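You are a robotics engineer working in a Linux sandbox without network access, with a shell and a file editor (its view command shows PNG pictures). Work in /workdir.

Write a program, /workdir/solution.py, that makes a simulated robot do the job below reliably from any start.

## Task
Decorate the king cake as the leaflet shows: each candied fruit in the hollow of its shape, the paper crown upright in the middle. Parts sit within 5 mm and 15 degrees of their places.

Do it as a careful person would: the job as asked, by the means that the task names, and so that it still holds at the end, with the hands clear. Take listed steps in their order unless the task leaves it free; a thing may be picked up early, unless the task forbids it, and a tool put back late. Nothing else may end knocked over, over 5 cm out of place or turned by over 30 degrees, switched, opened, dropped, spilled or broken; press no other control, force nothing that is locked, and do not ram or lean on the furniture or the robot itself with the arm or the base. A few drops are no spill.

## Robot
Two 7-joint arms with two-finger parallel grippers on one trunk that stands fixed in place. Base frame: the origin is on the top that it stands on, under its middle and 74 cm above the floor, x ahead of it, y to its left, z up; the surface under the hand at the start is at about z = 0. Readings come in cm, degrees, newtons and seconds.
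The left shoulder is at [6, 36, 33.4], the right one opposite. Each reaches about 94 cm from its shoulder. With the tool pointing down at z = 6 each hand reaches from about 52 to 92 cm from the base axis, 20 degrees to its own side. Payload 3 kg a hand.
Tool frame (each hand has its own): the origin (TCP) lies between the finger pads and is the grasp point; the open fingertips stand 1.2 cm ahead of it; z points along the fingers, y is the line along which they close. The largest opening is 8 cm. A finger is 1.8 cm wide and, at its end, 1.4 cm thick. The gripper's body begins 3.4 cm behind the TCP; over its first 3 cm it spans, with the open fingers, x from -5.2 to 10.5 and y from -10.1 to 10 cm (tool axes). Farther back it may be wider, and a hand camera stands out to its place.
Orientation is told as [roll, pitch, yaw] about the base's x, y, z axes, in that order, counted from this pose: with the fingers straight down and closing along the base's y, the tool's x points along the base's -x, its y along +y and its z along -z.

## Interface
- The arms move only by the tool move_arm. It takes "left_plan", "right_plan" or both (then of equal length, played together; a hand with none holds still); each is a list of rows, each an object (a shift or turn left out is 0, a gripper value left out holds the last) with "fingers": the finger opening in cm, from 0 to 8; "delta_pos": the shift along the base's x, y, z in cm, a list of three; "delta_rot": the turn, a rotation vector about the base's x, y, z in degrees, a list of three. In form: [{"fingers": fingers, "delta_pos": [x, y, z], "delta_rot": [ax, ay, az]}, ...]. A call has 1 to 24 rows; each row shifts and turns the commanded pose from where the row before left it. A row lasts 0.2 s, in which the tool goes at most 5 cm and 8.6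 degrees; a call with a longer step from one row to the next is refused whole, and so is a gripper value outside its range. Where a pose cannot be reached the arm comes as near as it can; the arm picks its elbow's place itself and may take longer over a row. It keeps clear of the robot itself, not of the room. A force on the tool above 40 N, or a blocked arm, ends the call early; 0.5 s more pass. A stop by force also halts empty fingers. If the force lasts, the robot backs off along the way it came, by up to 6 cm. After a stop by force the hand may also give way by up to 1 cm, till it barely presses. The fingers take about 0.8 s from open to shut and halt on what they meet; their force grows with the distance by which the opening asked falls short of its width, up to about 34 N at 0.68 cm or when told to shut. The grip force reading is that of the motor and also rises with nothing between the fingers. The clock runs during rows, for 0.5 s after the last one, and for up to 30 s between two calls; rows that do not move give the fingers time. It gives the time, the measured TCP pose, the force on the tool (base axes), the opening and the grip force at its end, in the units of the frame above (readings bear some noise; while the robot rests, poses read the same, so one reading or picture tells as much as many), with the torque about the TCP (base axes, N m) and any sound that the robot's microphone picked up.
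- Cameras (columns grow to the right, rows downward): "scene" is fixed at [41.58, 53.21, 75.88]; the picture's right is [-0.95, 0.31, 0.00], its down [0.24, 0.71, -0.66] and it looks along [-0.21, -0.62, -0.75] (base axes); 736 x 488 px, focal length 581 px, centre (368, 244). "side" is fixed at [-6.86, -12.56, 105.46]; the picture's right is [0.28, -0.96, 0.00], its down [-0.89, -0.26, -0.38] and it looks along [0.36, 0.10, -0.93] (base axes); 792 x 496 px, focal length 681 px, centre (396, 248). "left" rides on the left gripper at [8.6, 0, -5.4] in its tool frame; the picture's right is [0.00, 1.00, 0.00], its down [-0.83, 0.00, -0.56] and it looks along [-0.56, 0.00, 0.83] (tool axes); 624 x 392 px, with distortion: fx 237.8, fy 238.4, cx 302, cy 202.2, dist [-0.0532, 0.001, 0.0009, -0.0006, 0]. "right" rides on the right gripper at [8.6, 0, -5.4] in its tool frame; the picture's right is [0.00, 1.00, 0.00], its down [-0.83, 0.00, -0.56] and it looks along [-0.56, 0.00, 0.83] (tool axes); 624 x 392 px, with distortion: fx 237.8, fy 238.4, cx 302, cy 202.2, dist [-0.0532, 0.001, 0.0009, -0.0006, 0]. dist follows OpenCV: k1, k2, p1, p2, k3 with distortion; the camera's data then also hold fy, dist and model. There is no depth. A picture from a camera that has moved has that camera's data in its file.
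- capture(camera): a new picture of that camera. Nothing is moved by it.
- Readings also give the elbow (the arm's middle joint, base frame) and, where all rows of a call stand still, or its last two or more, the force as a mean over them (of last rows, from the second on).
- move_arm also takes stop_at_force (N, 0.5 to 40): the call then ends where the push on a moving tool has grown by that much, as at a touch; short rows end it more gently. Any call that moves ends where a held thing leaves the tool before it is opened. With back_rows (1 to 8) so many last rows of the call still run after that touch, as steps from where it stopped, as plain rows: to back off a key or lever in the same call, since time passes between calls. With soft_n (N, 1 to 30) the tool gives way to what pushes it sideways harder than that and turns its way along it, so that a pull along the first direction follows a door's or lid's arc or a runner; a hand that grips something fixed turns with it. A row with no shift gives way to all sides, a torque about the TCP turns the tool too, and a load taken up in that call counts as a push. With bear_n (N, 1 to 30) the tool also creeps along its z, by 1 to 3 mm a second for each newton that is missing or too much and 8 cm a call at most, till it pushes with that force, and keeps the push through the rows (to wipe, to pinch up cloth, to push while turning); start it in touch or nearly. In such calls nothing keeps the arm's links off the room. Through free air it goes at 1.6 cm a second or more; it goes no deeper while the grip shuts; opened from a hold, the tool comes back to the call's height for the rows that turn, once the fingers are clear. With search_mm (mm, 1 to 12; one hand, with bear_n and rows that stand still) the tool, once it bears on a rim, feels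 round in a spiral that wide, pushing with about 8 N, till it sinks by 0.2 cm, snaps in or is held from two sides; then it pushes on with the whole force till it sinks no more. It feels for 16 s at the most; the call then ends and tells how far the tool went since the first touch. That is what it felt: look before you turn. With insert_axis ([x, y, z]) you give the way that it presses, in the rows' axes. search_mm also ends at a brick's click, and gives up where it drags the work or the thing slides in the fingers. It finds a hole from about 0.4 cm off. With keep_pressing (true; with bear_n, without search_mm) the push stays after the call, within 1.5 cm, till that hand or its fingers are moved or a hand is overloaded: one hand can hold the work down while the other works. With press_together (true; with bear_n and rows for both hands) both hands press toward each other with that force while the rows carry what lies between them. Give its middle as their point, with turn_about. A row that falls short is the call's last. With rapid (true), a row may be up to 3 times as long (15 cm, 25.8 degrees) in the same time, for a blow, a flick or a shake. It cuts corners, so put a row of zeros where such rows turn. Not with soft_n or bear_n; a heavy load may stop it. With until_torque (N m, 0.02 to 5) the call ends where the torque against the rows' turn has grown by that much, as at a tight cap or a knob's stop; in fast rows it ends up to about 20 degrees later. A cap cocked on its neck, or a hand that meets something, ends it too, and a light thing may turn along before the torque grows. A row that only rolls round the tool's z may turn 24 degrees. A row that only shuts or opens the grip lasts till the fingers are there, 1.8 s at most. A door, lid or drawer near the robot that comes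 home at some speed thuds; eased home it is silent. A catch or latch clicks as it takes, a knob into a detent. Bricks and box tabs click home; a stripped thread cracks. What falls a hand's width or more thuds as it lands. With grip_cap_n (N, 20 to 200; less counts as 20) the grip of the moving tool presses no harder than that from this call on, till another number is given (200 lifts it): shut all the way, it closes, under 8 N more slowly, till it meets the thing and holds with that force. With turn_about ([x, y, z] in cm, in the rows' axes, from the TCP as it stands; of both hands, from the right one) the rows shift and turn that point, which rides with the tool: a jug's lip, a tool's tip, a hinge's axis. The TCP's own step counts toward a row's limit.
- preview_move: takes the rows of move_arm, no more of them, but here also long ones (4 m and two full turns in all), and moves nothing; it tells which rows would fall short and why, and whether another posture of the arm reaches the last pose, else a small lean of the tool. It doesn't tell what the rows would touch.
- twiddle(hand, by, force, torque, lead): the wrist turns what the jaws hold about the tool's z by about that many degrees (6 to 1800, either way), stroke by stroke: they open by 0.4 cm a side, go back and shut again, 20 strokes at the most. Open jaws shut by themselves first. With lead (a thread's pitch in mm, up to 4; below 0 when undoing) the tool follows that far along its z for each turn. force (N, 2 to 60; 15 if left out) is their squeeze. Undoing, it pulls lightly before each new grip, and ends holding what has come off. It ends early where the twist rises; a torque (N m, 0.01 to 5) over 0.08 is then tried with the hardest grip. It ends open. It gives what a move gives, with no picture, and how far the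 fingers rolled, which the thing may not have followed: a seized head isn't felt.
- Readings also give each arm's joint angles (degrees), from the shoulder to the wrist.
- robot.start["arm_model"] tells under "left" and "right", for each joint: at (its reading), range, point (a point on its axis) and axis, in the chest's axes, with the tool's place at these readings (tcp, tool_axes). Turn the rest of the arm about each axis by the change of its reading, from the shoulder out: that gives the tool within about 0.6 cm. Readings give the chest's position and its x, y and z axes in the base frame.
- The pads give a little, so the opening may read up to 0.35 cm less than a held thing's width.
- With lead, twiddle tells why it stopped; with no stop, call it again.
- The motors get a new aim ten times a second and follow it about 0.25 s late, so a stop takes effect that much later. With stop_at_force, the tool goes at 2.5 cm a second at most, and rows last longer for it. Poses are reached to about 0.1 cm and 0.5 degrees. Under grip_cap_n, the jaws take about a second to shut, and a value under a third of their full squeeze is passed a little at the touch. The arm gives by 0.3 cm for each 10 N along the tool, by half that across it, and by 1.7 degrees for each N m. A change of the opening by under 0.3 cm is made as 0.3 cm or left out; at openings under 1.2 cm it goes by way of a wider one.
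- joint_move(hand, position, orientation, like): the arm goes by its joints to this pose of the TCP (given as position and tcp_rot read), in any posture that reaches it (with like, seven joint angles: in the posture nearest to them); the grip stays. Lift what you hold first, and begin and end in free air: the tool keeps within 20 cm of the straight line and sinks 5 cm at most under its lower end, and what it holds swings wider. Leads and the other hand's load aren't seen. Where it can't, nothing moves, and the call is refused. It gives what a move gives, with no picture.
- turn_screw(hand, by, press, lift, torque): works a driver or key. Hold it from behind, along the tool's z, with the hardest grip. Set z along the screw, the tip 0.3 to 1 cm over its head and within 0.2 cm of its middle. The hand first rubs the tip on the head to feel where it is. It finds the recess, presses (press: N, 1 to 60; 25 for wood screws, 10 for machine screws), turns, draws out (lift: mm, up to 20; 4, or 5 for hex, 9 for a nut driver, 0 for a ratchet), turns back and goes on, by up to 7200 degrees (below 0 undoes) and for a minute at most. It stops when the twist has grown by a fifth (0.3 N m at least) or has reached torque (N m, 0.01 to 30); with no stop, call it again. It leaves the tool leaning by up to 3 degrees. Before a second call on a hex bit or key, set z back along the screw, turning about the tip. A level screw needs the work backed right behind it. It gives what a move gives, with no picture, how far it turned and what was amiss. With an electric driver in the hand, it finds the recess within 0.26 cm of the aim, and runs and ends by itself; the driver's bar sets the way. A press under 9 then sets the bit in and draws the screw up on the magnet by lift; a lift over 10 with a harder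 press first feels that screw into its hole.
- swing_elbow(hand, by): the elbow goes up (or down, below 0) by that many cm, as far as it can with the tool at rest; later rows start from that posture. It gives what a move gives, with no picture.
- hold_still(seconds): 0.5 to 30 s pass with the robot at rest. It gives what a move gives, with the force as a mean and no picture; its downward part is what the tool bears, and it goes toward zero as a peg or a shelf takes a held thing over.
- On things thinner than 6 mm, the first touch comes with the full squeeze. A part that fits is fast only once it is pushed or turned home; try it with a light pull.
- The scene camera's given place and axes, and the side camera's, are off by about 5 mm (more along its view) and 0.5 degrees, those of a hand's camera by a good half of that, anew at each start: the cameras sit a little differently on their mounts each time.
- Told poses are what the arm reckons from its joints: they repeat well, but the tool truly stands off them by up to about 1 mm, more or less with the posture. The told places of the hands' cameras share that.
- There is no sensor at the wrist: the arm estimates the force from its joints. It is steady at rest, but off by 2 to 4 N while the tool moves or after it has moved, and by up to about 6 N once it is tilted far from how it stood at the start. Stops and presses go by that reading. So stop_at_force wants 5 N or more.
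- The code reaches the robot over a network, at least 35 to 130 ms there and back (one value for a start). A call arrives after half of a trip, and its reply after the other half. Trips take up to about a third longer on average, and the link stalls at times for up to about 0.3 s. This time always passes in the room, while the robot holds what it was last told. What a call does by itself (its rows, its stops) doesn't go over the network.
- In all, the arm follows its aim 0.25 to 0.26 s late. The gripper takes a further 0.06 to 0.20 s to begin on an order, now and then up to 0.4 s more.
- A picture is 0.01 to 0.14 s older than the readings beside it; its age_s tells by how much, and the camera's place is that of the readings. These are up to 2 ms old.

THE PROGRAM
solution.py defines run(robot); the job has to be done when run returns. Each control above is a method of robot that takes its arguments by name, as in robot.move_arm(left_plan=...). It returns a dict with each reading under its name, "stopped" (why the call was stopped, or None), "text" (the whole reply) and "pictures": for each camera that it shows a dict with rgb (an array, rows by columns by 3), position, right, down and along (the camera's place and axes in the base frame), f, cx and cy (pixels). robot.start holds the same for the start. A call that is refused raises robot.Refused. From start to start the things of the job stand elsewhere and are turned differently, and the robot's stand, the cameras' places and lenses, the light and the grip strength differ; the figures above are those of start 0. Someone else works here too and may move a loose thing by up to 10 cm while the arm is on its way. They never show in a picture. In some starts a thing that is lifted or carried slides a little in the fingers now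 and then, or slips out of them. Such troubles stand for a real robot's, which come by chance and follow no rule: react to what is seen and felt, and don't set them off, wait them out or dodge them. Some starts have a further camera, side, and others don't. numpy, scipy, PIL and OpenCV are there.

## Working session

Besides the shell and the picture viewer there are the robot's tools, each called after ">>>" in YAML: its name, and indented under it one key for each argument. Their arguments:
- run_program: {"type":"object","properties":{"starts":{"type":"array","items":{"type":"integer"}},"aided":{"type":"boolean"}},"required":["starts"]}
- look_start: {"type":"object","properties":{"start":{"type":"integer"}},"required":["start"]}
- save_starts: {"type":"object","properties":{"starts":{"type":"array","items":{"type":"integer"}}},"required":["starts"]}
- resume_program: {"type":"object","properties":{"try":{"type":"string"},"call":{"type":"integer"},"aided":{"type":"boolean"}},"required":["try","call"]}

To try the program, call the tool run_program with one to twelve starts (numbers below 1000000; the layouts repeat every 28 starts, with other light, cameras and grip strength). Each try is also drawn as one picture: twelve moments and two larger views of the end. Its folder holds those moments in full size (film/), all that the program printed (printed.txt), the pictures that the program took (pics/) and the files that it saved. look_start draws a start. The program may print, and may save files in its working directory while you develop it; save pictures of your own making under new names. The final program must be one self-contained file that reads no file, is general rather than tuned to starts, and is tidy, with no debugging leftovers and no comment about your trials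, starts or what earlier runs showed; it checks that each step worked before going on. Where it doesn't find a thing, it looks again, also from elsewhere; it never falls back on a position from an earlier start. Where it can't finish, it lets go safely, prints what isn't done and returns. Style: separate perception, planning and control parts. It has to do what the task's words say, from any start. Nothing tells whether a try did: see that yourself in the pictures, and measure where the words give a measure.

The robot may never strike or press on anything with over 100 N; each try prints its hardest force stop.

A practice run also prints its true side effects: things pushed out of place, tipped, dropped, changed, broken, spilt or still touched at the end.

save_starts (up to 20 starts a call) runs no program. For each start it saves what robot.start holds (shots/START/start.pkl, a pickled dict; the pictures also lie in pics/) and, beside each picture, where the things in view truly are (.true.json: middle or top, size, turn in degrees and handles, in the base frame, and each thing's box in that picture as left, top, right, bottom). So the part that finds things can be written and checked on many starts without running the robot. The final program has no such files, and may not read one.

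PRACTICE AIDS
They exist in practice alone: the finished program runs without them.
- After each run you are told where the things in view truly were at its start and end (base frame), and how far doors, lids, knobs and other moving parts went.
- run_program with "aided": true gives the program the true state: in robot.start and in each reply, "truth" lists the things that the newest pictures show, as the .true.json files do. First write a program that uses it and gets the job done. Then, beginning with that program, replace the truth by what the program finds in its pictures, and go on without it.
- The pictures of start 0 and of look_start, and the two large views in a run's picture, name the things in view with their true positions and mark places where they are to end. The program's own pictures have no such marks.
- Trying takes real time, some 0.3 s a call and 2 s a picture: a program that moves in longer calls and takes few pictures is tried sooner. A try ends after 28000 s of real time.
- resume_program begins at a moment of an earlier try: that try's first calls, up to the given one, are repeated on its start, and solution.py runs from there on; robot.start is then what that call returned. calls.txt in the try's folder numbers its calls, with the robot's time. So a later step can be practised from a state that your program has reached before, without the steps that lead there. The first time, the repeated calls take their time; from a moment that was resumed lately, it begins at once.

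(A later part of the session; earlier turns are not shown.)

```bash
cd /workdir && cat src/c_planning.py
```

```text
# ======================================================================================
# Planning
# ======================================================================================

HOVER = 10.6            # TCP height from which things are approached and at which they are carried
LEAN_DEGREES = (0, 10, -10, 20, -20, 30, -30, 42, -42)
HIGH_LEVEL = 36.0       # TCP height that clears everything on the table
CLUTTER_HEIGHT = 12.0
WIDE = 500.0
JOINT_WEIGHTS = np.array([1.5, 1.5, 1.2, 1.0, 0.6, 0.6, 0.4])
JOINT_MARGIN = np.radians(2.5)
ROUTE_GAPS = (0.7, 0.3)     # in ample gaps: what a route should keep, and what it must
AWKWARD = 19.0          # a transfer that costs more is a last resort
TURN_LEVER = 20.0       # cm of shift that weigh as much as one radian of turn


class Arm:
    """Kinematics and bulk of one arm. All methods take many postures at once."""

    def __init__(self, start, hand):
        model = start["arm_model"][hand]
        axes, origin = np.array(start["chest axes"]).T, np.array(start["chest position"])
        self.zero = np.radians(model["at"])
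        self.low, self.high = np.radians(model["range"]).T
        self.points = np.array(model["point"]) @ axes.T + origin
        self.axes = np.array(model["axis"]) @ axes.T
        self.axes /= np.linalg.norm(self.axes, axis=1, keepdims=True)
        self.tcp = axes @ np.array(model["tcp"]) + origin
        self.tool = axes @ np.array(model["tool_axes"]).T
        self.cross = np.array([np.cross(np.eye(3), axis) for axis in self.axes])
        self.shoulder = self.points[1]
        self.sense = np.sign(self.axes[0, 2])

    def frames(self, q):
        """Joint points, joint axes, TCP and tool orientation."""
        change = (np.atleast_2d(q) - self.zero)[:, :, None, None]
        turns = np.eye(3) + np.sin(change) * self.cross + (1 - np.cos(change)) * (self.cross @ self.cross)
        rot, shift = np.tile(np.eye(3), (len(change), 1, 1)), 0.0
        points, axes = [], []
        for joint, point in enumerate(self.points):
            points.append(rot @ point + shift)
            axes.append(rot @ self.axes[joint])
            rot = rot @ turns[:, joint]
            shift = points[-1] - rot @ point
        return np.stack(points, 1), np.stack(axes, 1), rot @ self.tcp + shift, rot @ self.tool

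    def solve(self, q, position, rot, rounds=25):
        """Postures near q that reach the poses by the least joint motion, and which of them do."""
        q = np.atleast_2d(q).copy()
        position = np.broadcast_to(position, (len(q), 3))
        rot = np.broadcast_to(rot, (len(q), 3, 3))
        low, high = self.low + JOINT_MARGIN, self.high - JOINT_MARGIN
        busy = np.arange(len(q))
        for _ in range(rounds):
            points, axes, tcp, tool = self.frames(q[busy])
            error = np.hstack([position[busy] - tcp, TURN_LEVER * turns_between(tool, rot[busy])])
            off = np.linalg.norm(error, axis=1) > 0.03
            busy, points, axes, tcp, error = busy[off], points[off], axes[off], tcp[off], error[off]
            if not len(busy):
                break
            effect = np.concatenate([np.cross(axes, tcp[:, None] - points), TURN_LEVER * axes], 2)
            step = self._least_step(effect, error)
            stuck = ((q[busy] <= low) & (step < 0)) | ((q[busy] >= high) & (step > 0))
            step = self._least_step(effect * ~stuck[:, :, None], error)
            step *= np.minimum(1, 0.5 / np.abs(step).max(1, keepdims=True).clip(1e-9))
            q[busy] = np.clip(q[busy] + step, low, high)
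        reached = np.ones(len(q), bool)
        reached[busy] = False
        return q, reached

    @staticmethod
    def _least_step(effect, error):
        normal = effect.transpose(0, 2, 1) @ effect + 0.5 * np.eye(6)
        return (effect @ np.linalg.solve(normal, error[:, :, None]))[:, :, 0]

    def seeds(self, position, rot):
        """Rough elbow-up postures for each pose, with the elbow swung by different amounts."""
        offset = position - 15 * rot[:, :, 2] - self.shoulder
        bearing = np.arctan2(offset[:, 1], offset[:, 0])
        stretch = np.hypot(offset[:, 0], offset[:, 1])
        seeds = []
        for swing in np.radians([0, 35, -35, 75, -75]):
            q = np.zeros((len(position), 7))
            q[:, 0], q[:, 2] = self.sense * bearing - swing, swing
            q[:, 1] = np.radians(np.interp(stretch, [25, 45, 80], [-35, -5, 60]))
            q[:, 3] = np.radians(np.interp(stretch, [25, 55, 80], [165, 130, 50]))
            q[:, 5] = np.pi - q[:, 1] - q[:, 3]
            _, axes, _, tool = self.frames(q)
            roll = np.arctan2(np.sum(np.cross(tool[:, :, 1], rot[:, :, 1]) * axes[:, 6], 1),
                              np.sum(tool[:, :, 1] * rot[:, :, 1], 1))
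            middle = (self.low[6] + self.high[6]) / 2
            q[:, 6] = middle + wrap(roll - middle)
            seeds.append(np.clip(q, self.low + JOINT_MARGIN, self.high - JOINT_MARGIN))
        return np.stack(seeds, 1)

    def strain(self, q):
        """A cost that grows near the joints' ends, with a twisted upper arm or forearm, and in a cramped fold."""
        room = np.degrees(np.minimum(q - self.low, self.high - q))
        twist = q[:, [2, 4]] ** 2
        cramp = np.degrees(q[:, 3]) - 164 - 60 * (1 - np.abs(np.sin(q[:, 2])))    # the wrist meets the shoulder
        return (3 * (np.clip(1 - room / 14, 0, None) ** 2).sum(1) + (0.45 * twist + 0.35 * twist ** 2).sum(1)
                + 25 * np.clip(cramp / 3, 0, 1) * (q[:, 5] > 0.3))

    def balls(self, q):
        """Centres and radii of balls that cover the moving links, and the tool's pose."""
        points, axes, tcp, tool = self.frames(q)
        shoulder, upper, elbow, wrist = points[:, 1], points[:, 2], points[:, 3], points[:, 5]
        along = axes[:, 4] * np.sign(np.sum(axes[:, 4] * (wrist - elbow), 1, keepdims=True))
        fore, side, back = wrist - 38.4 * along, axes[:, 5], -tool[:, :, 2]
        balls = [(shoulder + 7 * axes[:, 1], 6.2), (shoulder - 7 * axes[:, 1], 6.2),
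                 (0.55 * shoulder + 0.45 * upper, 6.5), (0.25 * shoulder + 0.75 * upper, 6.5),
                 (elbow + 5.5 * axes[:, 3], 6.2), (elbow - 5.5 * axes[:, 3], 6.2), (elbow, 6.5),
                 (fore + 7 * along, 6.5), (fore + 14 * along, 6.2), (fore + 20 * along + 3 * side, 5.5),
                 (fore + 26 * along + 8 * side, 4.0), (fore + 32 * along + 8.5 * side, 4.5),
                 (wrist + 7.5 * side, 5.6), (wrist, 5.4),
                 (tcp + 25 * back, 5.0), (tcp + 19.5 * back, 5.0), (tcp + 14 * back, 4.7),
                 (tcp + 13 * back - 6 * tool[:, :, 0], 2.8)]
        return np.stack([b[0] for b in balls], 1), np.array([b[1] for b in balls]), tcp, tool


SHOULDER_BALLS = 4    # the first balls of an arm: shoulder and upper arm
UPPER_BALLS = 7       # those and the elbow
WRIST_BALLS = 7       # the last balls
HAND_CORNERS = np.array([(0, -10.1, -3.4), (0, 10.1, -3.4), (0, -10.1, -9.5), (0, 10.1, -9.5), (12, 0, -5.8)])


def hand_points(opening, load=None):
    """Points on the fingers, the gripper's body, its camera and its load, in the tool frame."""
    inner = opening / 2
    fingers = [(x, sign * (inner + y), z)
               for z, thick in ((FINGERTIP, 1.4), (0.0, 1.7), (-1.6, 2.1))
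               for y in (0, thick) for x in (-FINGER_HALF_WIDTH, 0, FINGER_HALF_WIDTH) for sign in (-1, 1)]
    underside = [(x, y, -3.4) for x in (-3.1, -1.5, 0, 1.9) for y in np.linspace(-10.1, 10.1, 13)]
    flanks = [(x, y, z) for x, z in ((-3.2, -5.5), (3.0, -5.5), (-3.4, -9.5), (3.2, -9.5))
              for y in np.linspace(-10.1, 10.1, 5)]
    camera = [(x, y, z) for x, z in ((6.8, -6.2), (8.6, -4.8), (10.5, -3.6), (12.0, -5.8), (8.5, -8.5))
              for y in (-2.3, 0, 2.3)]
    clamp = [(x, y, z) for x, z in ((-4.2, -4.9), (-5.2, -6.4)) for y in (-3.5, -1.75, 0, 1.75, 3.5)]
    return np.array(fingers + underside + flanks + camera + clamp + (list(load.points()[::4]) if load else []))


@dataclass
class Solid:
    """A box with rounded edges; with ring > 0, that box swept round its z axis."""
    centre: np.ndarray
    half: np.ndarray
    rounding: float = 0.0
    rot: np.ndarray = field(default_factory=lambda: np.eye(3))
    ring: float = 0.0
    roomy: float = 1.0      # a gap this wide counts as ample

    def distance(self, points):
        local = (points - self.centre) @ self.rot
        if self.ring:
            local[..., 0] = np.hypot(local[..., 0], local[..., 1]) - self.ring
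            local[..., 1] = 0
        over = np.abs(local) - self.half
        outside = np.maximum(over, 0)
        deepest = np.maximum(np.maximum(over[..., 0], over[..., 1]), over[..., 2])
        return np.sqrt(np.einsum("...i,...i", outside, outside)) + np.minimum(deepest, 0) - self.rounding


def gaps(solids, points, radii=0.0):
    """For each set of balls, its least gap to the solids, in units of an ample gap (3 at most)."""
    middle = points.mean(1)
    spread = (np.linalg.norm(points - middle[:, None], axis=2) + radii).max(1)
    least = np.full(len(points), 3.0)
    for solid in solids:
        near = solid.distance(middle) - spread < 3 * solid.roomy
        if near.any():
            gap = (solid.distance(points[near]) - radii).min(1) / solid.roomy
            least[near] = np.minimum(least[near], gap)
    return least


def post(start, end, radius, roomy):
    start, end = np.array(start, float), np.array(end, float)
    rot = Rotation.align_vectors([end - start], [UP])[0].as_matrix()
    return Solid((start + end) / 2, UP * np.linalg.norm(end - start) / 2, radius, rot, roomy=roomy)


def block(flat, centre, half, rounding, roomy):
    return Solid(flat.to_base(centre), np.array(half, float), rounding, turn_z(flat.yaw), roomy=roomy)


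def part_solid(part):
    kind = part.kind
    if kind.is_round:
        return Solid(part.middle, np.array([kind.width / 4, 0, kind.height / 2]) - [0.4, 0, 0.4], 0.55,
                     part.rot, ring=kind.width / 4, roomy=0.6)
    half = np.array([kind.length, kind.width, kind.height]) / 2
    return Solid(part.middle, half - 0.3, 0.45, part.rot, roomy=0.6)


def corner(x, y, top):
    """All that lies ahead of x and to the left of y, up to a height."""
    return Solid(np.array([x + WIDE, y + WIDE, 0]), np.array([WIDE, WIDE, top]), roomy=2)


def room_solids(scene):
    """The walls, the leaflet, the robot's middle post and where other things may stand, each with a safety gap."""
    solids = [Solid(np.array([-28 - WIDE, 0, 0]), np.full(3, WIDE), roomy=3),
              Solid(np.array([0, 0, 10.5]), np.array([8.0, 2.7, 2.7]), 0.8, roomy=2),
              Solid(np.array([0, 0, 4.0]), np.array([2.5, 0, 4.0]), 0.8, ring=2.5, roomy=2),
              post((0, 0, 12), (-22, 0, 90), 4.0, 2)]
    if np.isfinite(scene.far_edge):
        solids.append(Solid(np.array([scene.far_edge + WIDE, 0, 0]), np.full(3, WIDE), 1.0, roomy=3))
        solids.append(Solid(np.array([0, scene.right_edge - WIDE, 0]), np.full(3, WIDE), 1.0, roomy=3))
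    if np.isfinite(scene.left_edge):
        solids.append(corner(CLUTTER_FRONT, scene.left_edge, CLUTTER_HEIGHT))
    is_mapped = scene.leaflets and np.isfinite(scene.left_edge)
    solids.append(corner(scene.cake.xy[0] + PLATE_RADIUS if scene.cake else CLUTTER_FRONT,
                         scene.left_edge if is_mapped else -WIDE, LEAFLET_HEIGHT + 1))
    slope, lean = LEAFLET_HEIGHT / np.cos(LEAFLET_LEAN), turn_y(LEAFLET_LEAN)
    for leaflet in scene.leaflets:
        solids.append(Solid(leaflet.to_base(lean @ [1.5, 0, slope / 2]),
                            np.array([1.5, LEAFLET_WIDTH / 2, slope / 2]), 1.2, turn_z(leaflet.yaw) @ lean, roomy=2))
        solids.append(block(leaflet, (LEAFLET_DEPTH - 5, 0, 9), (5, LEAFLET_WIDTH / 2, 9), 1.2, 2))
    return solids


def floor_solids(scene):
    """The table, the dishes' floors and the plate."""
    solids = [Solid(-WIDE * UP, np.full(3, WIDE), 0.1, roomy=0.15)]
    solids += [block(dish, (0, 0, 0), (DISH_SIZE[0] / 2, DISH_SIZE[1] / 2, DISH_FLOOR), 0.1, 0.15)
               for dish in scene.dishes]
    if scene.cake:
        solids.append(Solid(np.append(scene.cake.xy, 0), np.array([PLATE_RADIUS / 2, 0, PLATE_TOP]), 0.1,
                            ring=PLATE_RADIUS / 2, roomy=0.15))
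    return solids


def rim_solids(scene):
    """The dishes' rims and the cake."""
    solids, long, short = [], DISH_SIZE[0] / 2, DISH_SIZE[1] / 2
    for dish, side in itertools.product(scene.dishes, (-1, 1)):
        solids.append(block(dish, (side * (long - 0.5), 0, 0), (0.4, short, DISH_RIM - 0.1), 0.25, 0.4))
        solids.append(block(dish, (0, side * (short - 0.5), 0), (long, 0.4, DISH_RIM - 0.1), 0.25, 0.4))
    if scene.cake:
        section = np.array([CAKE_HALF_WIDTH + 0.05 - CAKE_ROUNDING, 0, CAKE_TOP + 0.1 - CAKE_ROUNDING])
        solids.append(Solid(np.append(scene.cake.xy, 0), section, CAKE_ROUNDING, ring=HOLLOW_RING, roomy=0.3))
    return solids


def base_solids(arm):
    x, y, top = arm.shoulder
    return [post((x, y, 0), (x, y, 7), 8.6, 1.5), post((x, y, 10), (x, y, top), 7.0, 1.5),
            Solid(np.array([x - 7, y, 3]), np.array([8.5, 9.0, 4.0]), 1.0, roomy=1.5)]


@dataclass(frozen=True)
class Hold:
    """How a hand holds a part: across it or by its ends, the tool leaning about the closing line."""
    hand: str
    lean_degrees: float
    by_ends: bool = False

    def span(self, kind):
        return kind.length - 0.1 if self.by_ends else kind.width

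    def cost(self):
        return (abs(self.lean_degrees) / 14) ** 1.5 + 5.0 * self.by_ends

    def tool_in_part(self, kind, dodge):
        """The TCP and the tool's orientation in the part's frame."""
        lean, bank, skew = np.radians([self.lean_degrees, dodge.bank_degrees, dodge.skew_degrees])
        rot = turn_y(lean) @ TOOL_DOWN
        pad = rot @ [-1.1 * np.sin(lean), 0, FINGERTIP]
        low_corner = rot @ [-FINGER_HALF_WIDTH * np.sign(lean), 0, FINGERTIP]
        level = kind.grip_level - 0.25 * abs(np.sin(lean)) + 1.3 * abs(np.sin(bank))
        about = turn_z(np.pi / 2 * self.by_ends + skew)
        tcp = turn_x(bank) @ [-pad[0], 0, -low_corner[2]] + level * UP
        return about @ tcp, about @ turn_x(bank) @ rot

    def load(self, part, pose):
        """The part in the tool frame once the fingers have centred it and squared it up."""
        position, rot = pose
        upright = rot.T @ part.rot if part.kind is CROWN else self.tool_in_part(part.kind, Dodge())[1].T
        middle = rot.T @ (part.middle - position) * [1, 0, 1]
        return Part(part.kind, middle - upright[:, 2] * part.kind.height / 2, upright)


@dataclass(frozen=True)
class Dodge:
    """A small departure from the plain way to take a part, for where room is short."""
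    cost: float = 0.0
    slack: float = 1.3      # how much wider than the part the fingers come down
    bank_degrees: float = 0.0
    skew_degrees: float = 0.0


PLAIN = (Dodge(),)
DODGES = (Dodge(1.5, 0.7), Dodge(2.0, 1.3, 7), Dodge(2.0, 1.3, -7),
< truncated lines 296-446 >
...grees=(5, 20, 34)):
        """Costs, bearings and postures from which the hand's camera sees the point from above, cheapest first."""
        offset, axes = self.mounts[hand]
        aim = axes @ [0, -np.sin(0.1), np.cos(0.1)]
        own_slant = np.arctan2(-aim[0], aim[2])
        bearing, slant = np.radians(list(itertools.product(range(0, 360, 30), slants_degrees))).T
        rot = turn_z(bearing) @ turn_y(own_slant - slant) @ TOOL_DOWN
        position = point - rot @ (offset + distance * aim)
        q, cost = self.postures(hand, position, rot, self.rest[other_hand(hand)])
        cost += gap_cost(self.hand_gaps(self.surroundings(), position, rot, hand_points(8.0)) - 1) + 2 * slant
        return [(cost[i], bearing[i], q[i]) for i in np.argsort(cost) if np.isfinite(cost[i])]

    def lookouts(self, near):
        """Points to look at so that all of the table is seen: the given one, then the others by their distance."""
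        right, left = max(self.scene.right_edge, -110), min(self.scene.left_edge, 60)
        points = grid([14, 40], np.linspace(right + 12, left - 10, int((left - right) / 24) + 1)).reshape(-1, 3)
        return [near, *points[np.argsort(np.linalg.norm(points - near, axis=1))]]

    # ---- holds -----------------------------------------------------------------------

    def reaches(self, target, holds, placing, without, dodges=PLAIN):
        """All clear ways to take the target, or to set a part down on it, cheapest first."""
        kind, solids, found = target.kind, self.surroundings(without), []
        spins = np.arange(0, 360, 15 if kind.is_round else 180)
        may_stay_high = placing or self.scene.is_on_cake(target.foot)
        for hand, by_ends, dodge in itertools.product(HANDS, (False, True), dodges):
            group = [hold for hold in holds if hold.hand == hand and hold.by_ends == by_ends]
            if not group:
                continue
            poses = [hold.tool_in_part(kind, dodge) for hold in group]
            frames = target.rot @ turn_z(np.radians(spins))
            position = target.foot + np.vstack([frames @ tcp for tcp, _ in poses])
            rot = np.vstack([frames @ tool for _, tool in poses])
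            span = group[0].span(kind)
            opening = release_opening(kind, span) if placing else span + dodge.slack
            points, cost = hand_points(opening), np.full(len(position), dodge.cost)
            if may_stay_high:
                position, extra = self.lowest_clear(solids, position, rot, points, kind, placing)
                cost += extra
            rise = hover_over(position, kind) - position
            shares = (0.5, 1.0) if may_stay_high else (0.0, 0.5, 1.0)
            cost += gap_cost(np.min([self.hand_gaps(solids, position + share * rise, rot, points)
                                     for share in shares], 0))
            clear = np.flatnonzero(np.isfinite(cost))
            if len(clear):
                q, strain = self.postures(hand, position[clear], rot[clear], self.rest[other_hand(hand)],
                                          rise[clear, 2], without)
                found += [Reach(group[i // len(spins)], target.rot.T @ (position[i] - target.foot),
                                target.rot.T @ rot[i], opening, posture, cost[i] + extra)
                          for i, posture, extra in zip(clear, q, strain) if np.isfinite(extra)]
        return sorted(found, key=lambda reach: reach.cost)

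    def lowest_clear(self, solids, position, rot, points, kind, placing):
        """Raises each pose till the fingers clear the cake: a part is let go from there, or taken by its top."""
        position, cost = position + 0.05 * UP, np.full(len(position), np.inf)
        most = (1.7 if kind is CROWN else 1.0) if placing else kind.height - kind.grip_level - 0.4
        for fall in np.arange(0.05, most, 0.05):
            stuck = np.flatnonzero(np.isinf(cost))
            if not len(stuck):
                break
            clear = self.hand_gaps(solids, position[stuck], rot[stuck], points) > 0.2
            cost[stuck[clear]] = 3 * fall ** 2
            position[stuck[~clear], 2] += 0.05
        return position, cost

    def way_gap(self, reach, part, solids):
        """The open hand's least gap to the solids on its way down to the part."""
        position, rot = reach.pose(part)
        way = np.linspace(position, hover_over(position, part.kind), 4)
        return self.hand_gaps(solids, way, np.tile(rot, (4, 1, 1)), hand_points(reach.opening)).min()

    def is_clear(self, reach, part):
        """Whether the open hand still fits round the part where it is now."""
        return self.way_gap(reach, part, self.surroundings(part)) > -0.2

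    def transfers(self, parts, seats, postures):
        """Transfers of parts of one kind to its seats; the first is the one to begin with."""
        kind, is_final = parts[0].kind, any(seat in self.scene.seats for seat in seats)
        may_take_ends = kind is STRIP or kind is ORANGE and not is_final    # round ends let it turn
        dodges = [dodge for dodge in DODGES if not (kind is CROWN and is_final and dodge.bank_degrees)]
        holds = [Hold(hand, lean, by_ends) for hand in self.working_hands for lean in LEAN_DEGREES
                 for by_ends in {False, may_take_ends}]
        picks = [self.reaches(part, holds, False, part) for part in parts]
        for part, found in zip(parts, picks):
            if min((reach.hold.cost() + reach.cost for reach in found), default=np.inf) > 5:
                found += self.reaches(part, holds, False, part, dodges)
        tenants = [next((part for part in parts if part.misfit(seat)[0] < kind.length), None) for seat in seats]
        places = [self.reaches(seat, holds, True, tenant) for seat, tenant in zip(seats, tenants)]
        table = {}
        for (i, part), (j, seat) in itertools.product(enumerate(parts), enumerate(seats)):
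            options = sorted((Transfer(part, seat, pick, place) for pick in picks[i] for place in places[j]
                              if pick.hold == place.hold and tenants[j] in (None, part)), key=effort)
            by_hand = [[option for option in options if option.pick.hold.hand == hand][:3] for hand in HANDS]
            table[i, j] = sorted(sum(by_hand, []), key=effort)
        prices = np.array([[effort(table[i, j][0]) if table[i, j] else 1000 for j in range(len(seats))]
                           for i in range(len(parts))])

        def needs_other_hand(pair):
            hand = table[pair][0].pick.hold.hand
            return np.abs(postures[other_hand(hand)] - self.rest[other_hand(hand)]).max() > 0.2

        pairs = [pair for pair in zip(*linear_sum_assignment(prices)) if table[pair]]
        return [option for pair in sorted(pairs, key=needs_other_hand) for option in table[pair]]

    def free_spots(self, kind, away_from=None, count=6):
        """Places beside the cake with room all round, where a part can be laid by."""
        offsets = grid(np.arange(-20, 11, 5.0), np.arange(-45, 46, 5.0)).reshape(-1, 3)
        points = offsets[np.argsort(np.abs(offsets) @ [2, 1, 0])] + np.append(self.scene.cake.xy, DISH_RIM)
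        if away_from:
            points = points[np.linalg.norm(points - away_from.foot, axis=1) > 16]
        room = np.min([solid.distance(points) for solid in self.obstacles()], 0)
        return [Part(kind, np.append(point[:2], self.scene.level_under(point)), turn_z(np.pi / 2 * index))
                for index, point in enumerate(points[room > 4.5][:count])]

    def relays(self, parts, seats, postures):
        """Transfers to free spots from where another hold brings the part to a seat."""
        for spot in self.free_spots(parts[0].kind):
            for onward in self.transfers([spot], seats, postures)[:1]:
                yield from (replace(option, onward=onward.cost) for option in self.transfers(parts, [spot], postures))

    def clearings(self, parts, seats, postures):
        """Transfers to free spots of other loose parts that are in the way of a hold on one of the parts."""
        others = [part for part in self.scene.parts if part not in parts and not self.scene.is_seated(part)]
        unhindered = copy(self)
        unhindered.scene = replace(self.scene, parts=[part for part in self.scene.parts if part not in others])
        wishes = (wish for plan in (unhindered.transfers, unhindered.relays) for wish in plan(parts, seats, postures))
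        for wish, other in itertools.product(itertools.islice(wishes, 4), others):
            if self.way_gap(wish.pick, wish.part, [part_solid(other)]) < 0.1:
                spots = self.free_spots(other.kind, wish.part)
                yield from (replace(option, onward=wish.cost) for option in self.transfers([other], spots, postures))

    def options(self, parts, seats, postures):
        """Transfers that get the work on: straight to a seat, by way of a free spot, or making room."""
        awkward = []
        for plan in (self.transfers, self.relays, self.clearings):
            for option in plan(parts, seats, postures):
                if option.hardest < AWKWARD:
                    yield option
                else:
                    awkward.append(option)
        yield from sorted(awkward, key=lambda option: option.hardest)

    def places_for(self, target, hold):
        """Where and how a held part can be set down instead: the open seats if it was bound for one, free spots."""
        seats = [seat for seat in self.scene.empty_seats(target.kind) if target in self.scene.seats
                 and all(part.misfit(seat)[0] > seat.kind.length for part in self.scene.parts)]
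        for places in (seats, self.free_spots(target.kind)):
            options = [(place, reach) for place in places for reach in self.reaches(place, [hold], True, None)]
            yield from sorted(options, key=lambda option: option[1].cost)

    def nudges(self, crown, seat):
        """Reaches into the crown, at its seat, that are also clear where it stands now; cheapest first."""
        core, holds = replace(seat, kind=CROWN_CORE), [Hold(hand, 0) for hand in self.working_hands]
        return [reach for reach in self.reaches(core, holds, False, crown)
                if self.way_gap(reach, replace(core, foot=crown.foot), self.surroundings(crown)) > -0.5]

    # ---- routes ----------------------------------------------------------------------

    def has_routes(self, transfer, posture):
        """Whether the arm gets from the posture to the part, and with the part to its seat."""
        pick, hand = transfer.pick, transfer.pick.hold.hand
        rest, load = self.rest[other_hand(hand)], pick.hold.load(transfer.part, pick.pose(transfer.part))
        return (self.route(hand, posture, pick.posture, rest, hand_points(pick.opening))
                and self.route(hand, pick.posture, transfer.place.posture, rest, hand_points(pick.opening, load)))

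    def route(self, hand, start, goal, other, points):
        """Postures to pass, the goal last, so that straight joint moves keep clear; None if there are none."""
        nodes = np.vstack([start, goal, self.detours(hand, start, goal)])
        room = self.arm_gaps(hand, nodes, other, points)
        room[2:][self.is_shunned(hand, nodes[2:])] = -np.inf
        for wanted in ROUTE_GAPS:
            keep = np.flatnonzero((room > wanted + 0.2) | (np.arange(len(nodes)) < 2))
            least = np.minimum(room[keep] - 0.2 * np.abs(room[keep]) - 0.02, wanted)
            stops = self.shortest_way(hand, nodes[keep], least, other, points)
            if stops:
                return stops
        return None

    def shortest_way(self, hand, nodes, least, other, points):
        """Stops from the first node to the second; each leg keeps the lesser of the gaps asked at its ends."""
        lengths = np.linalg.norm((nodes[:, None] - nodes) * JOINT_WEIGHTS, axis=2) + 0.5
        free = set()
        for _ in range(200):
            _, before = dijkstra(lengths, indices=1, return_predecessors=True)
            if before[0] < 0:
                break
            legs = [(0, before[0])]
            while legs[-1][1] != 1:
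                legs.append((legs[-1][1], before[legs[-1][1]]))
            for a, b in (leg for leg in legs if leg not in free):
                way = np.linspace(nodes[a], nodes[b], int(np.abs(nodes[b] - nodes[a]).max() / 0.04) + 3)
                if self.arm_gaps(hand, way, other, points).min() < min(least[a], least[b]):
                    lengths[a, b] = lengths[b, a] = np.inf
                    break
                free.add((a, b))
            else:
                return [stop for a, b in legs for stop in self.straight_legs(hand, nodes[a], nodes[b])]
        return None

    def detours(self, hand, start, goal):
        """Postures over and beside the direct way."""
        arm, chance = self.arms[hand], np.random.default_rng(0)
        along = np.linspace(start, goal, 5)
        _, _, tcp, tool = arm.frames(along)
        outward = heading(np.arctan2(tcp[:, 1] - arm.shoulder[1], tcp[:, 0] - arm.shoulder[0]))
        shifts = [lift * UP + out * outward for lift in (3, 8, 16, 28) for out in (0, -8, 8)]
        q, fine = arm.solve(np.vstack([along] * len(shifts)), np.vstack([tcp + shift for shift in shifts]),
                            np.vstack([tool] * len(shifts)))
        bearings = arm.sense * np.arctan2(outward[:, 1], outward[:, 0])
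        upright = [(bearing, upper, 0, elbow, 0, np.pi - upper - elbow, roll)
                   for bearing, roll in zip(bearings, along[:, 6])
                   for upper, elbow in np.radians([(-15, 135), (0, 125), (0, 100), (20, 110), (20, 80), (40, 70)])]
        q = np.vstack([q[fine], upright])
        strays = q[chance.integers(len(q), size=30)] + chance.normal(0, 0.3, (30, 7))
        return np.clip(np.vstack([q, strays]), arm.low + 2 * JOINT_MARGIN, arm.high - 2 * JOINT_MARGIN)

    def straight_legs(self, hand, start, goal):
        """Splits a joint move till the TCP stays near a straight line and does not sag on any leg."""
        tcp = self.arms[hand].frames(np.linspace(start, goal, 12))[2]
        bulge = np.linalg.norm(tcp - np.linspace(tcp[0], tcp[-1], 12), axis=1).max()
        if bulge < 14 and tcp[:, 2].min() > tcp[[0, -1], 2].min() - 3:
            return [goal]
        middle = (start + goal) / 2
        return self.straight_legs(hand, start, middle) + self.straight_legs(hand, middle, goal)


def effort(transfer):
    """The cost of a transfer, with the joint motion that the carrying takes."""
    return transfer.cost + 0.5 * np.linalg.norm(transfer.pick.posture - transfer.place.posture)


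def camera_mount(start, hand):
    """The place and the axes of a hand's camera in its tool frame."""
    position, rot = tool_pose(start, hand)
    picture = start["pictures"][hand]
    axes = np.column_stack([picture["right"], picture["down"], picture["along"]])
    return rot.T @ (picture["position"] - position), rot.T @ axes
```

```bash
cd /workdir && cat src/e_job.py
```

```text
# ======================================================================================
# The job
# ======================================================================================

TRIES_PER_STEP = 14
TRIES_PER_PLACE = 5
OVERVIEW_DISTANCE = 40.0
TABLE_VIEW_DISTANCE = 30.0
CAKE_VIEW_DISTANCES = (28.0, 24.0, 20.0)
CLOSE_VIEW_DISTANCE = 18.0
NEARLY_SHUT = 0.4


class Rig:
    """The robot in its scene: it goes by the planner's routes and takes views for the perception."""

    def __init__(self, robot):
        self.start = robot.start
        self.scene = Scene()
        self.hands = Hands(robot)
        self.planner = Planner(robot.start, self.scene)
        self.eyes = Perception(self.scene, robot.start)
        self.loads = {}     # the part that a hand holds, in its tool frame

    def look(self, camera):
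        return self.eyes.view(self.hands.picture(camera), camera, self.hands.reply)

    def travel(self, hand, goal):
        """Brings the arm into a posture along a clear route."""
        if np.abs(self.hands.posture(hand) - goal).max() < 0.06:
            return
        points = hand_points(self.hands.opening(hand), self.loads.get(hand))
        stops = self.planner.route(hand, self.hands.posture(hand), goal, self.hands.posture(other_hand(hand)), points)
        if stops is None:
            raise Blocked(f"the {hand} arm has no clear route")
        for stop in stops:
            try:
                self.swing(hand, stop)
            except Blocked:
                self.planner.shun(hand, stop)
                raise

    def swing(self, hand, goal, splits=2):
        """A straight joint move. What the robot refuses is made in halves, and at last along a straight line."""
        _, _, position, rot = self.planner.arms[hand].frames(goal)
        try:
            self.hands.joint_move(hand, position[0], rot[0], goal)
        except Declined:
            if splits:
                self.swing(hand, (self.hands.posture(hand) + goal) / 2, splits - 1)
                self.swing(hand, goal, splits - 1)
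            else:
                self.hands.move(hand, position, rot[0])

    def park(self, hand):
        self.travel(hand, self.planner.rest[hand])

    def rise(self, hand, level):
        position, _ = self.hands.aims[hand]
        if position[2] < level - 0.3:
            with suppress(Mishap):
                self.hands.move(hand, [np.append(position[:2], level)])

    def look_from(self, hand, viewpoints):
        """A view from the first of the viewpoints that the arm gets to, and that viewpoint's bearing."""
        for _, bearing, posture in viewpoints[:4]:
            with suppress(Blocked):
                self.park(other_hand(hand))
                self.travel(hand, posture)
                return self.look(hand), bearing
        raise Mishap(f"the {hand} hand has no place to look from")

    def look_at(self, point, distance, hands=None):
        """A view of the point from the hand that has it easiest."""
        options = {hand: self.planner.viewpoints(hand, point, distance) for hand in hands or self.planner.working_hands}
        hand = min(options, key=lambda hand: options[hand][0][0] if options[hand] else np.inf)
        return self.look_from(hand, options[hand])[0]

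    @property
    def cake_middle(self):
        return np.append(self.scene.cake.xy, CAKE_TOP)


class Survey(Rig):
    """Finds the things of the job."""

    def survey(self):
        views = [self.eyes.view(self.start["pictures"][hand], hand, self.start) for hand in HANDS]
        for hand in HANDS:
            self.rise(hand, HIGH_LEVEL)
            views.append(self.look(hand))
        self.map_table(views)
        for hand in HANDS:
            with suppress(Blocked):
                self.park(hand)
        parked = [self.look(camera) for camera in self.start["pictures"]]
        views += parked + [self.find_cake(parked)]
        self.map_table(views)
        self.enlist_hands([], views)
        if not self.planner.working_hands:
            raise Mishap("no hand gets a good view of the cake")
        for side in (1, -1):
            with suppress(Mishap):
                views.append(self.look_at(np.append(self.scene.cake.xy + [0, 29 * side], 0), TABLE_VIEW_DISTANCE))
        self.map_table(views)
        for view in views[:-3:-1]:
            self.eyes.spot_parts(view)

    def map_table(self, views):
        self.eyes.map_table(views)
        self.planner.choose_rest()

    def find_cake(self, views):
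        """Looks for the cake in the views, then along the table, till a view from above confirms it. Gives that."""
        for lookout in [None, *self.planner.lookouts(np.array([30.0, 0.0, 0.0]))]:
            with suppress(Mishap):
                if lookout is not None:
                    views = [self.look_at(lookout, OVERVIEW_DISTANCE)]
                if self.eyes.find_cake(views):
                    overview = self.look_at(self.cake_middle, OVERVIEW_DISTANCE)
                    if self.eyes.find_cake([overview], self.scene.cake):
                        return overview
            self.scene.cake = None
        raise Mishap("the cake is not to be seen")

    def enlist_hands(self, calibrated, views):
        """Only a hand whose camera is calibrated is given work."""
        self.planner.working_hands = [hand for hand in HANDS if hand in calibrated or self.calibrate(hand, views)]

    def calibrate(self, hand, views):
        """Fits the cake and the hand's camera to views from bearings as far apart as the arm allows."""
        bearings = []

        def price(viewpoint):
            return viewpoint[0] - 2.5 * min((abs(wrap(viewpoint[1] - bearing)) for bearing in bearings), default=0)

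        for distance in CAKE_VIEW_DISTANCES:
            with suppress(Mishap):
                viewpoints = self.planner.viewpoints(hand, self.cake_middle, distance)
                view, bearing = self.look_from(hand, sorted(viewpoints, key=price))
                views.append(view)
                if self.eyes.fit_cake(view, calibrate=True):
                    bearings.append(bearing)
        return len(bearings) >= 2

    def follow_cake(self, hands=None):
        """Looks at the cake from above and, if it has moved, takes its pose anew. Gives the view."""
        for distance in (CAKE_VIEW_DISTANCES[1], TABLE_VIEW_DISTANCE, OVERVIEW_DISTANCE):
            view = self.look_at(self.cake_middle, distance, hands)
            if not self.eyes.cake_has_moved(view):
                return view
            if self.eyes.find_cake([view], self.scene.cake) and self.eyes.fit_cake(view, calibrate=False):
                return view
        raise Mishap("the cake is not to be seen")

    def look_round(self, point):
        view = self.look_at(point, TABLE_VIEW_DISTANCE - 4)
        self.eyes.follow_dishes(view)
        self.eyes.spot_parts(view)

    def search(self, kind, near):
        """Looks round the table, beginning at a point, till there is a part of the kind for each empty seat."""
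        for point in self.planner.lookouts(near):
            if len(self.scene.loose_parts(kind)) >= len(self.scene.empty_seats(kind)):
                return
            with suppress(Mishap):
                self.look_round(point)


class Job(Survey):
    """Works through the leaflet's steps and checks each of them."""

    def __init__(self, robot):
        super().__init__(robot)
        self.last_seen = {}     # for each kind, where the part that was handled last has been

    # ---- taking a part ---------------------------------------------------------------

    def choose_transfer(self, kind):
        postures = {hand: self.hands.posture(hand) for hand in HANDS}
        task = self.scene.loose_parts(kind), self.scene.empty_seats(kind), postures
        for option in self.planner.options(*task):
            if self.planner.has_routes(option, postures[option.pick.hold.hand]):
                return option
        return None

    def pick_up(self, part, reach):
        """Closes in on the part, looking at each stage, and lifts it."""
        hand, kind = reach.hold.hand, part.kind
        self.last_seen[kind] = part.foot
        self.park(other_hand(hand))
        self.hands.set_fingers(hand, reach.opening)
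        self.travel(hand, reach.posture)
        self.sight(part, reach, leeway=1.2)
        position, rot = reach.pose(part)
        above = max(kind.height, FIG.height) + 0.5 - kind.grip_level
        self.hands.move(hand, [np.append(position[:2], self.hands.aims[hand][0][2]), position + above * UP], rot)
        self.sight(part, reach, leeway=0.8)
        position, rot = reach.pose(part)
        self.hands.move(hand, [position + above * UP, position], rot, feel=True)
        if not self.eyes.is_there(self.look(hand), part):
            raise Mishap(f"the {kind.name} is not between the fingers")
        self.hands.grip_gently(hand, kind, reach.hold.span(kind))
        self.loads[hand] = reach.hold.load(part, self.hands.pose(hand))
        self.scene.parts.remove(part)
        self.hands.move(hand, [hover_over(position, kind)], step=2.0)
        self.check_load(self.look(hand), hand)

    def sight(self, part, reach, leeway):
        """Looks at the part and its neighbours again, and makes sure that the reach still suits."""
        hand = reach.hold.hand
        view = self.look(hand)
        if not self.eyes.measure(view, part, leeway):
            self.scene.parts.remove(part)
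            self.rise(hand, HOVER + 2)
            self.look_round(part.foot)
            raise Mishap(f"the {part.kind.name} is not where it was")
        self.eyes.spot_parts(view, but=part)
        if not self.planner.is_clear(reach, part):
            raise Mishap(f"there is no room for the fingers at the {part.kind.name}")

    def check_load(self, view, hand):
        """Makes sure that the hand still holds its part, and measures how it lies in the fingers now."""
        load = self.loads[hand]
        seen = self.eyes.measure_held(view, self.hands.pose(hand), load)
        if not (self.hands.is_holding(hand) or seen and load.kind is CROWN):
            del self.loads[hand]
            self.last_seen[load.kind] = self.hands.pose(hand)[0] * [1, 1, 0]
            raise Mishap(f"the {load.kind.name} has slipped out of the fingers")
        self.loads[hand] = seen or load

    # ---- setting it down -------------------------------------------------------------

    def deliver(self, hand, seat, reach):
        """Sets the held part down as planned or, failing that, in another way or place."""
        watch_cake = True
        for _ in range(TRIES_PER_PLACE):
            try:
                return self.set_down(hand, seat, reach, watch_cake)
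            except Mishap as mishap:
                if hand not in self.loads:
                    raise
                self.rise(hand, HOVER + 2)
                self.check_load(self.look(hand), hand)
                print(f"Trying again: {mishap}.")
                if isinstance(mishap, Blocked):
                    self.planner.shun(hand, reach.posture)
                elif not isinstance(mishap, Slipped):
                    self.follow_cake([hand])
                    watch_cake = False
                seat, reach = next(self.planner.places_for(seat, reach.hold), (seat, reach))
        raise Mishap(f"the {seat.kind.name} could not be set down")

    def set_down(self, hand, seat, reach, watch_cake):
        self.travel(hand, reach.posture)
        position, rot = self.aim_load(hand, seat, reach, watch_cake)
        self.hands.move(hand, [np.append(position[:2], self.hands.aims[hand][0][2]), position + 1.2 * UP], rot, 1.5)
        position, rot = self.aim_load(hand, seat, reach, watch_cake=False)
        self.hands.move(hand, [position + 1.2 * UP, position], rot, feel=True)
        self.hands.set_fingers(hand, reach.opening)
        part = replace(seat, doubt=0.15)
        if seat.kind is CROWN:
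            part.rot = turn_z(replace(seat, rot=rot @ self.loads[hand].rot).yaw)
        self.scene.parts.append(part)
        self.last_seen[seat.kind] = seat.foot
        del self.loads[hand]
        self.hands.move(hand, [hover_over(position, seat.kind) + UP], step=1.5)
        if not (self.eyes.measure(self.look(hand), part) and part.sits_in(seat)):
            self.examine(part)

    def aim_load(self, hand, seat, reach, watch_cake):
        """Looks at the held part and the cake. Gives the pose in which to let the part go."""
        view = self.look(hand)
        self.check_load(view, hand)
        if watch_cake and seat in self.scene.seats and self.eyes.cake_has_moved(view):
            raise Mishap("the cake is not where it was")
        return reach.release_pose(self.loads[hand], seat)

    def examine(self, part):
        """Measures a doubtful part from close above, and forgets it if it is not there."""
        view = self.look_at(part.middle, CLOSE_VIEW_DISTANCE)
        part.doubt = np.inf
        if not self.eyes.measure(view, part, 1.5, np.pi / 2):
            self.scene.parts.remove(part)
            self.eyes.spot_parts(view)

    def centre_crown(self, crown, seat):
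        """Shifts a crown that stands in the cake's hole to the middle, with the fingers spread inside it."""
        for reach in self.planner.nudges(crown, seat)[:4]:
            hand = reach.hold.hand
            with suppress(Blocked):
                self.park(other_hand(hand))
                self.hands.set_fingers(hand, NEARLY_SHUT)
                self.travel(hand, reach.posture)
                break
        else:
            raise Mishap("no hand gets into the crown")
        position, rot = reach.pose(replace(seat, foot=crown.foot))
        self.hands.move(hand, [hover_over(position, CROWN_CORE), position], rot, feel=True)
        try:
            self.hands.set_fingers(hand, reach.opening)
            self.hands.move(hand, [reach.pose(seat)[0]], step=0.3, feel=True)
            crown.foot = seat.foot
        finally:
            self.hands.set_fingers(hand, NEARLY_SHUT)
        self.rise(hand, HOVER + 2)
        self.examine(crown)

    def let_go(self, hand):
        """Lowers what the hand still holds onto the table, off the cake, and lets go."""
        position, rot = self.hands.pose(hand)
        load = self.loads.pop(hand)
        foot = place = position + rot @ load.foot
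        with suppress(Mishap):
            if self.scene.is_on_cake(foot):
                place = min((spot.foot for spot in self.planner.free_spots(load.kind)),
                            key=lambda spot: np.linalg.norm(spot - foot), default=foot)
            way = [np.append(place[:2], level) + position - foot for level in (foot[2], self.scene.level_under(place))]
            self.hands.move(hand, way, feel=True)
        self.hands.set_fingers(hand, self.hands.opening(hand) + 0.7)
        self.last_seen[load.kind] = place * [1, 1, 0]

    def recover(self):
        """Leaves both hands empty and up."""
        for hand in HANDS:
            if hand in self.loads:
                with suppress(Mishap):
                    self.rise(hand, HOVER)
                    self.check_load(self.look(hand), hand)
                    self.let_go(hand)
            self.rise(hand, HOVER + 2)

    # ---- the whole -------------------------------------------------------------------

    def carry_out(self, transfer):
        hand = transfer.pick.hold.hand
        try:
            self.pick_up(transfer.part, transfer.pick)
        except Blocked:
            self.planner.shun(hand, transfer.pick.posture)
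            raise
        self.deliver(hand, transfer.seat, transfer.place)

    def do_step(self, kind):
        """Brings parts of the kind to their seats till all are filled, or nothing more can be done."""
        looked_again = False
        for _ in range(TRIES_PER_STEP):
            self.search(kind, self.last_seen.get(kind, self.cake_middle - [0, 45, CAKE_TOP]))
            parts, seats = self.scene.loose_parts(kind), self.scene.empty_seats(kind)
            if not (parts and seats):
                return
            nearest = min(parts, key=lambda part: part.misfit(seats[0]))
            try:
                if kind is CROWN and self.scene.is_on_cake(nearest.foot):
                    self.centre_crown(nearest, seats[0])
                elif transfer := self.choose_transfer(kind):
                    self.carry_out(transfer)
                elif not looked_again:
                    looked_again = True
                    self.enlist_hands(self.planner.working_hands, [])
                    self.look_round(nearest.foot)
                else:
                    print(f"No hand can bring the {kind.name} to its place now.")
                    return
            except Mishap as mishap:
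                print(f"Trying again: {mishap}.")
                self.recover()

    def inspect(self):
        """Checks from above that all that was set down on the cake still sits in its place."""
        view = self.follow_cake()
        for part in self.eyes.landmark_parts():
            if not (self.eyes.measure(view, part, 0.5) and self.scene.is_seated(part)):
                self.examine(part)

    def undone(self):
        return [kind for kind in LEAFLET_STEPS if self.scene.empty_seats(kind)]

    def decorate(self):
        self.survey()
        for steps in (FRUITS, LEAFLET_STEPS, LEAFLET_STEPS):
            for kind in steps:
                self.do_step(kind)
            with suppress(Mishap):
                self.inspect()
            if not self.undone():
                return

    def run(self):
        try:
            self.decorate()
        except Mishap as mishap:
            print(f"Giving up: {mishap}.")
        self.recover()
        for hand in HANDS:
            with suppress(Blocked):
                self.park(hand)
        for kind in self.undone():
            print(f"Not done: {len(self.scene.empty_seats(kind))} x {kind.name}.")
        if not self.scene.seats:
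            print("Not done: nothing is on the cake.")
        elif not self.undone():
            print("The cake is decorated.")


def run(robot):
    Job(robot).run()
```

```bash
cd /workdir && sed -n 290,450p src/c_planning.py
```

```text
    bank_degrees: float = 0.0
    skew_degrees: float = 0.0


PLAIN = (Dodge(),)
DODGES = (Dodge(1.5, 0.7), Dodge(2.0, 1.3, 7), Dodge(2.0, 1.3, -7),
          Dodge(2.5, 1.4, 0, 18), Dodge(2.5, 1.4, 0, -18),
          *(Dodge(4.5, 1.4, bank, skew) for bank in (7, -7) for skew in (18, -18)))


@dataclass
class Reach:
    """A pose of the tool in the frame of a part or a seat, and the posture that hovers over it."""
    hold: Hold
    tcp: np.ndarray
    tool: np.ndarray
    opening: float
    posture: np.ndarray
    cost: float

    def pose(self, target):
        return target.foot + target.rot @ self.tcp, target.rot @ self.tool

    def release_pose(self, load, seat):
        """The pose that puts a held part over the seat's middle, and no deeper than the seat."""
        position, rot = self.pose(seat)
        miss = seat.middle - (position + rot @ load.middle)
        return position + [miss[0], miss[1], max(miss[2], 0)], rot


@dataclass
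class Transfer:
    part: Part
    seat: Part
    pick: Reach
    place: Reach
    onward: float = 0.0     # the cost of the transfer that this one prepares

    @property
    def cost(self):
        return self.pick.hold.cost() + self.pick.cost + self.place.cost

    @property
    def hardest(self):
        return max(self.cost, self.onward)


def hover_over(position, kind):
    """The point over the given TCP position from which it is approached."""
    level = HOVER + (2.2 if kind is CROWN else 0.0)
    return position + np.maximum(level - position[..., 2:], 3.5) * UP


def release_opening(kind, span):
    return span + (0.3 if kind is CROWN else 0.6)


def gap_cost(gap):
    return np.where(gap > 0, 3 * np.clip(1 - gap / 1.5, 0, None) ** 2, np.inf)


class Planner:
    """Finds holds, postures and routes that keep clear of everything in the scene."""

    def __init__(self, start, scene):
        self.scene = scene
        self.arms = {hand: Arm(start, hand) for hand in HANDS}
        self.mounts = {hand: camera_mount(start, hand) for hand in HANDS}
        self.rest = {}
        self.working_hands = list(HANDS)
        self.shunned = {hand: np.zeros((0, 7)) for hand in HANDS}

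    # ---- clearance -------------------------------------------------------------------

    def obstacles(self, without=None):
        parts = [part_solid(part) for part in self.scene.parts if part is not without]
        bases = [solid for arm in self.arms.values() for solid in base_solids(arm)]
        return room_solids(self.scene) + rim_solids(self.scene) + parts + bases

    def surroundings(self, without=None):
        return self.obstacles(without) + floor_solids(self.scene)

    def arm_solids(self, hand, posture):
        """An arm at rest, with the distance that the robot keeps from it."""
        centres, radii, tcp, tool = self.arms[hand].balls(posture)
        radii = radii + np.where(np.arange(len(radii)) < 2, 9.0, 5.2)
        solids = [Solid(centre, np.zeros(3), radius, roomy=3) for centre, radius in zip(centres[0], radii)]
        return solids + [Solid(tcp[0] + tool[0] @ [4, 0, -4.5], np.array([7.5, 10, 5.5]), 5.2, tool[0], roomy=3)]

    @staticmethod
    def hand_gaps(solids, position, rot, points):
        return gaps(solids, position[:, None] + points @ rot.transpose(0, 2, 1))

    def arm_gaps(self, hand, q, other, points=None, without=None):
        """Least gap of the links, and of the given tool points, with the other arm at rest."""
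        centres, radii, tcp, tool = self.arms[hand].balls(q)
        rival = self.arm_solids(other_hand(hand), other) if other is not None else []
        solids = self.surroundings(without) + rival
        least = np.minimum(gaps(room_solids(self.scene) + rival, centres[:, :UPPER_BALLS], radii[:UPPER_BALLS]),
                           gaps(solids, centres[:, UPPER_BALLS:], radii[UPPER_BALLS:]))
        least = np.minimum(least, self.fold_gaps(centres, radii, tcp, tool))
        if points is None:
            return np.minimum(least, self.hand_gaps(rival, tcp, tool, HAND_CORNERS))
        return np.minimum(least, self.hand_gaps(solids, tcp, tool, points))

    @staticmethod
    def fold_gaps(centres, radii, tcp, tool):
        """Least gap of the wrist and the hand to the shoulder and upper arm of their own arm."""
        outer = np.hstack([centres[:, -WRIST_BALLS:], tcp[:, None] + HAND_CORNERS @ tool.transpose(0, 2, 1)])
        outer_radii = np.append(radii[-WRIST_BALLS:], np.zeros(len(HAND_CORNERS)))
        apart = np.linalg.norm(outer[:, :, None] - centres[:, None, :SHOULDER_BALLS], axis=3)
        return ((apart - outer_radii[:, None] - radii[:SHOULDER_BALLS]).min((1, 2)) - 2.5) / 4

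    # ---- postures --------------------------------------------------------------------

    def postures(self, hand, position, rot, other, rise=None, without=None):
        """The best posture and its cost for each pose; with rise, that at so much over the pose."""
        arm = self.arms[hand]
        seeds = arm.seeds(position, rot)
        owner = np.repeat(np.arange(len(position)), seeds.shape[1])
        q, fine = arm.solve(seeds.reshape(-1, 7), position[owner], rot[owner])
        q, owner = q[fine], owner[fine]
        cost = np.zeros(len(q))
        for share in (0.0,) if rise is None else (0.0, 0.5, 1.0):
            if share and len(q):
                q, fine = arm.solve(q, position[owner] + share * rise[owner, None] * UP, rot[owner], 8)
                q, owner, cost = q[fine], owner[fine], cost[fine]
            if len(q):
                cost = np.maximum(cost, arm.strain(q) + gap_cost(self.arm_gaps(hand, q, other, without=without)))
        cost[self.is_shunned(hand, q)] = np.inf
        best, best_cost = np.zeros((len(position), 7)), np.full(len(position), np.inf)
        for index in np.argsort(-cost):
            best[owner[index]], best_cost[owner[index]] = q[index], cost[index]
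        return best, best_cost

    def shun(self, hand, posture):
        """Keeps later plans away from a posture that the robot would not take."""
        self.shunned[hand] = np.vstack([self.shunned[hand], posture])
        if self.is_shunned(hand, self.rest[hand][None])[0]:
            self.choose_rest()

    def is_shunned(self, hand, q):
        return (np.abs(q[:, None] - self.shunned[hand]).max(2, initial=0) < 0.2).any(1)

    def choose_rest(self):
        """For each arm a raised posture on its own side, out of the other one's way."""
        for hand, side in zip(HANDS, (1, -1)):
            options = list(itertools.product(np.radians(np.arange(-10, 91, 10)), (36, 44), (0, 0.5, -0.5)))
            position = np.array([self.arms[hand].shoulder * [1, 1, 0] + heading(side * bearing) * stretch
                                 for bearing, stretch, _ in options]) + HIGH_LEVEL * UP
            rot = turn_z([side * bearing + roll * np.pi for bearing, _, roll in options]) @ TOOL_DOWN
            q, cost = self.postures(hand, position, rot, None)
            cost += gap_cost(self.hand_gaps(self.surroundings(), position, rot, hand_points(8.0)) - 0.5)
            away = side * (position[:, 1] - (self.scene.cake.xy[1] if self.scene.cake else 0))
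            self.rest[hand] = q[np.argmin(cost - 0.15 * np.minimum(away, 52))]

    def viewpoints(self, hand, point, distance, slants_degrees=(5, 20, 34)):
        """Costs, bearings and postures from which the hand's camera sees the point from above, cheapest first."""
        offset, axes = self.mounts[hand]
        aim = axes @ [0, -np.sin(0.1), np.cos(0.1)]
        own_slant = np.arctan2(-aim[0], aim[2])
```

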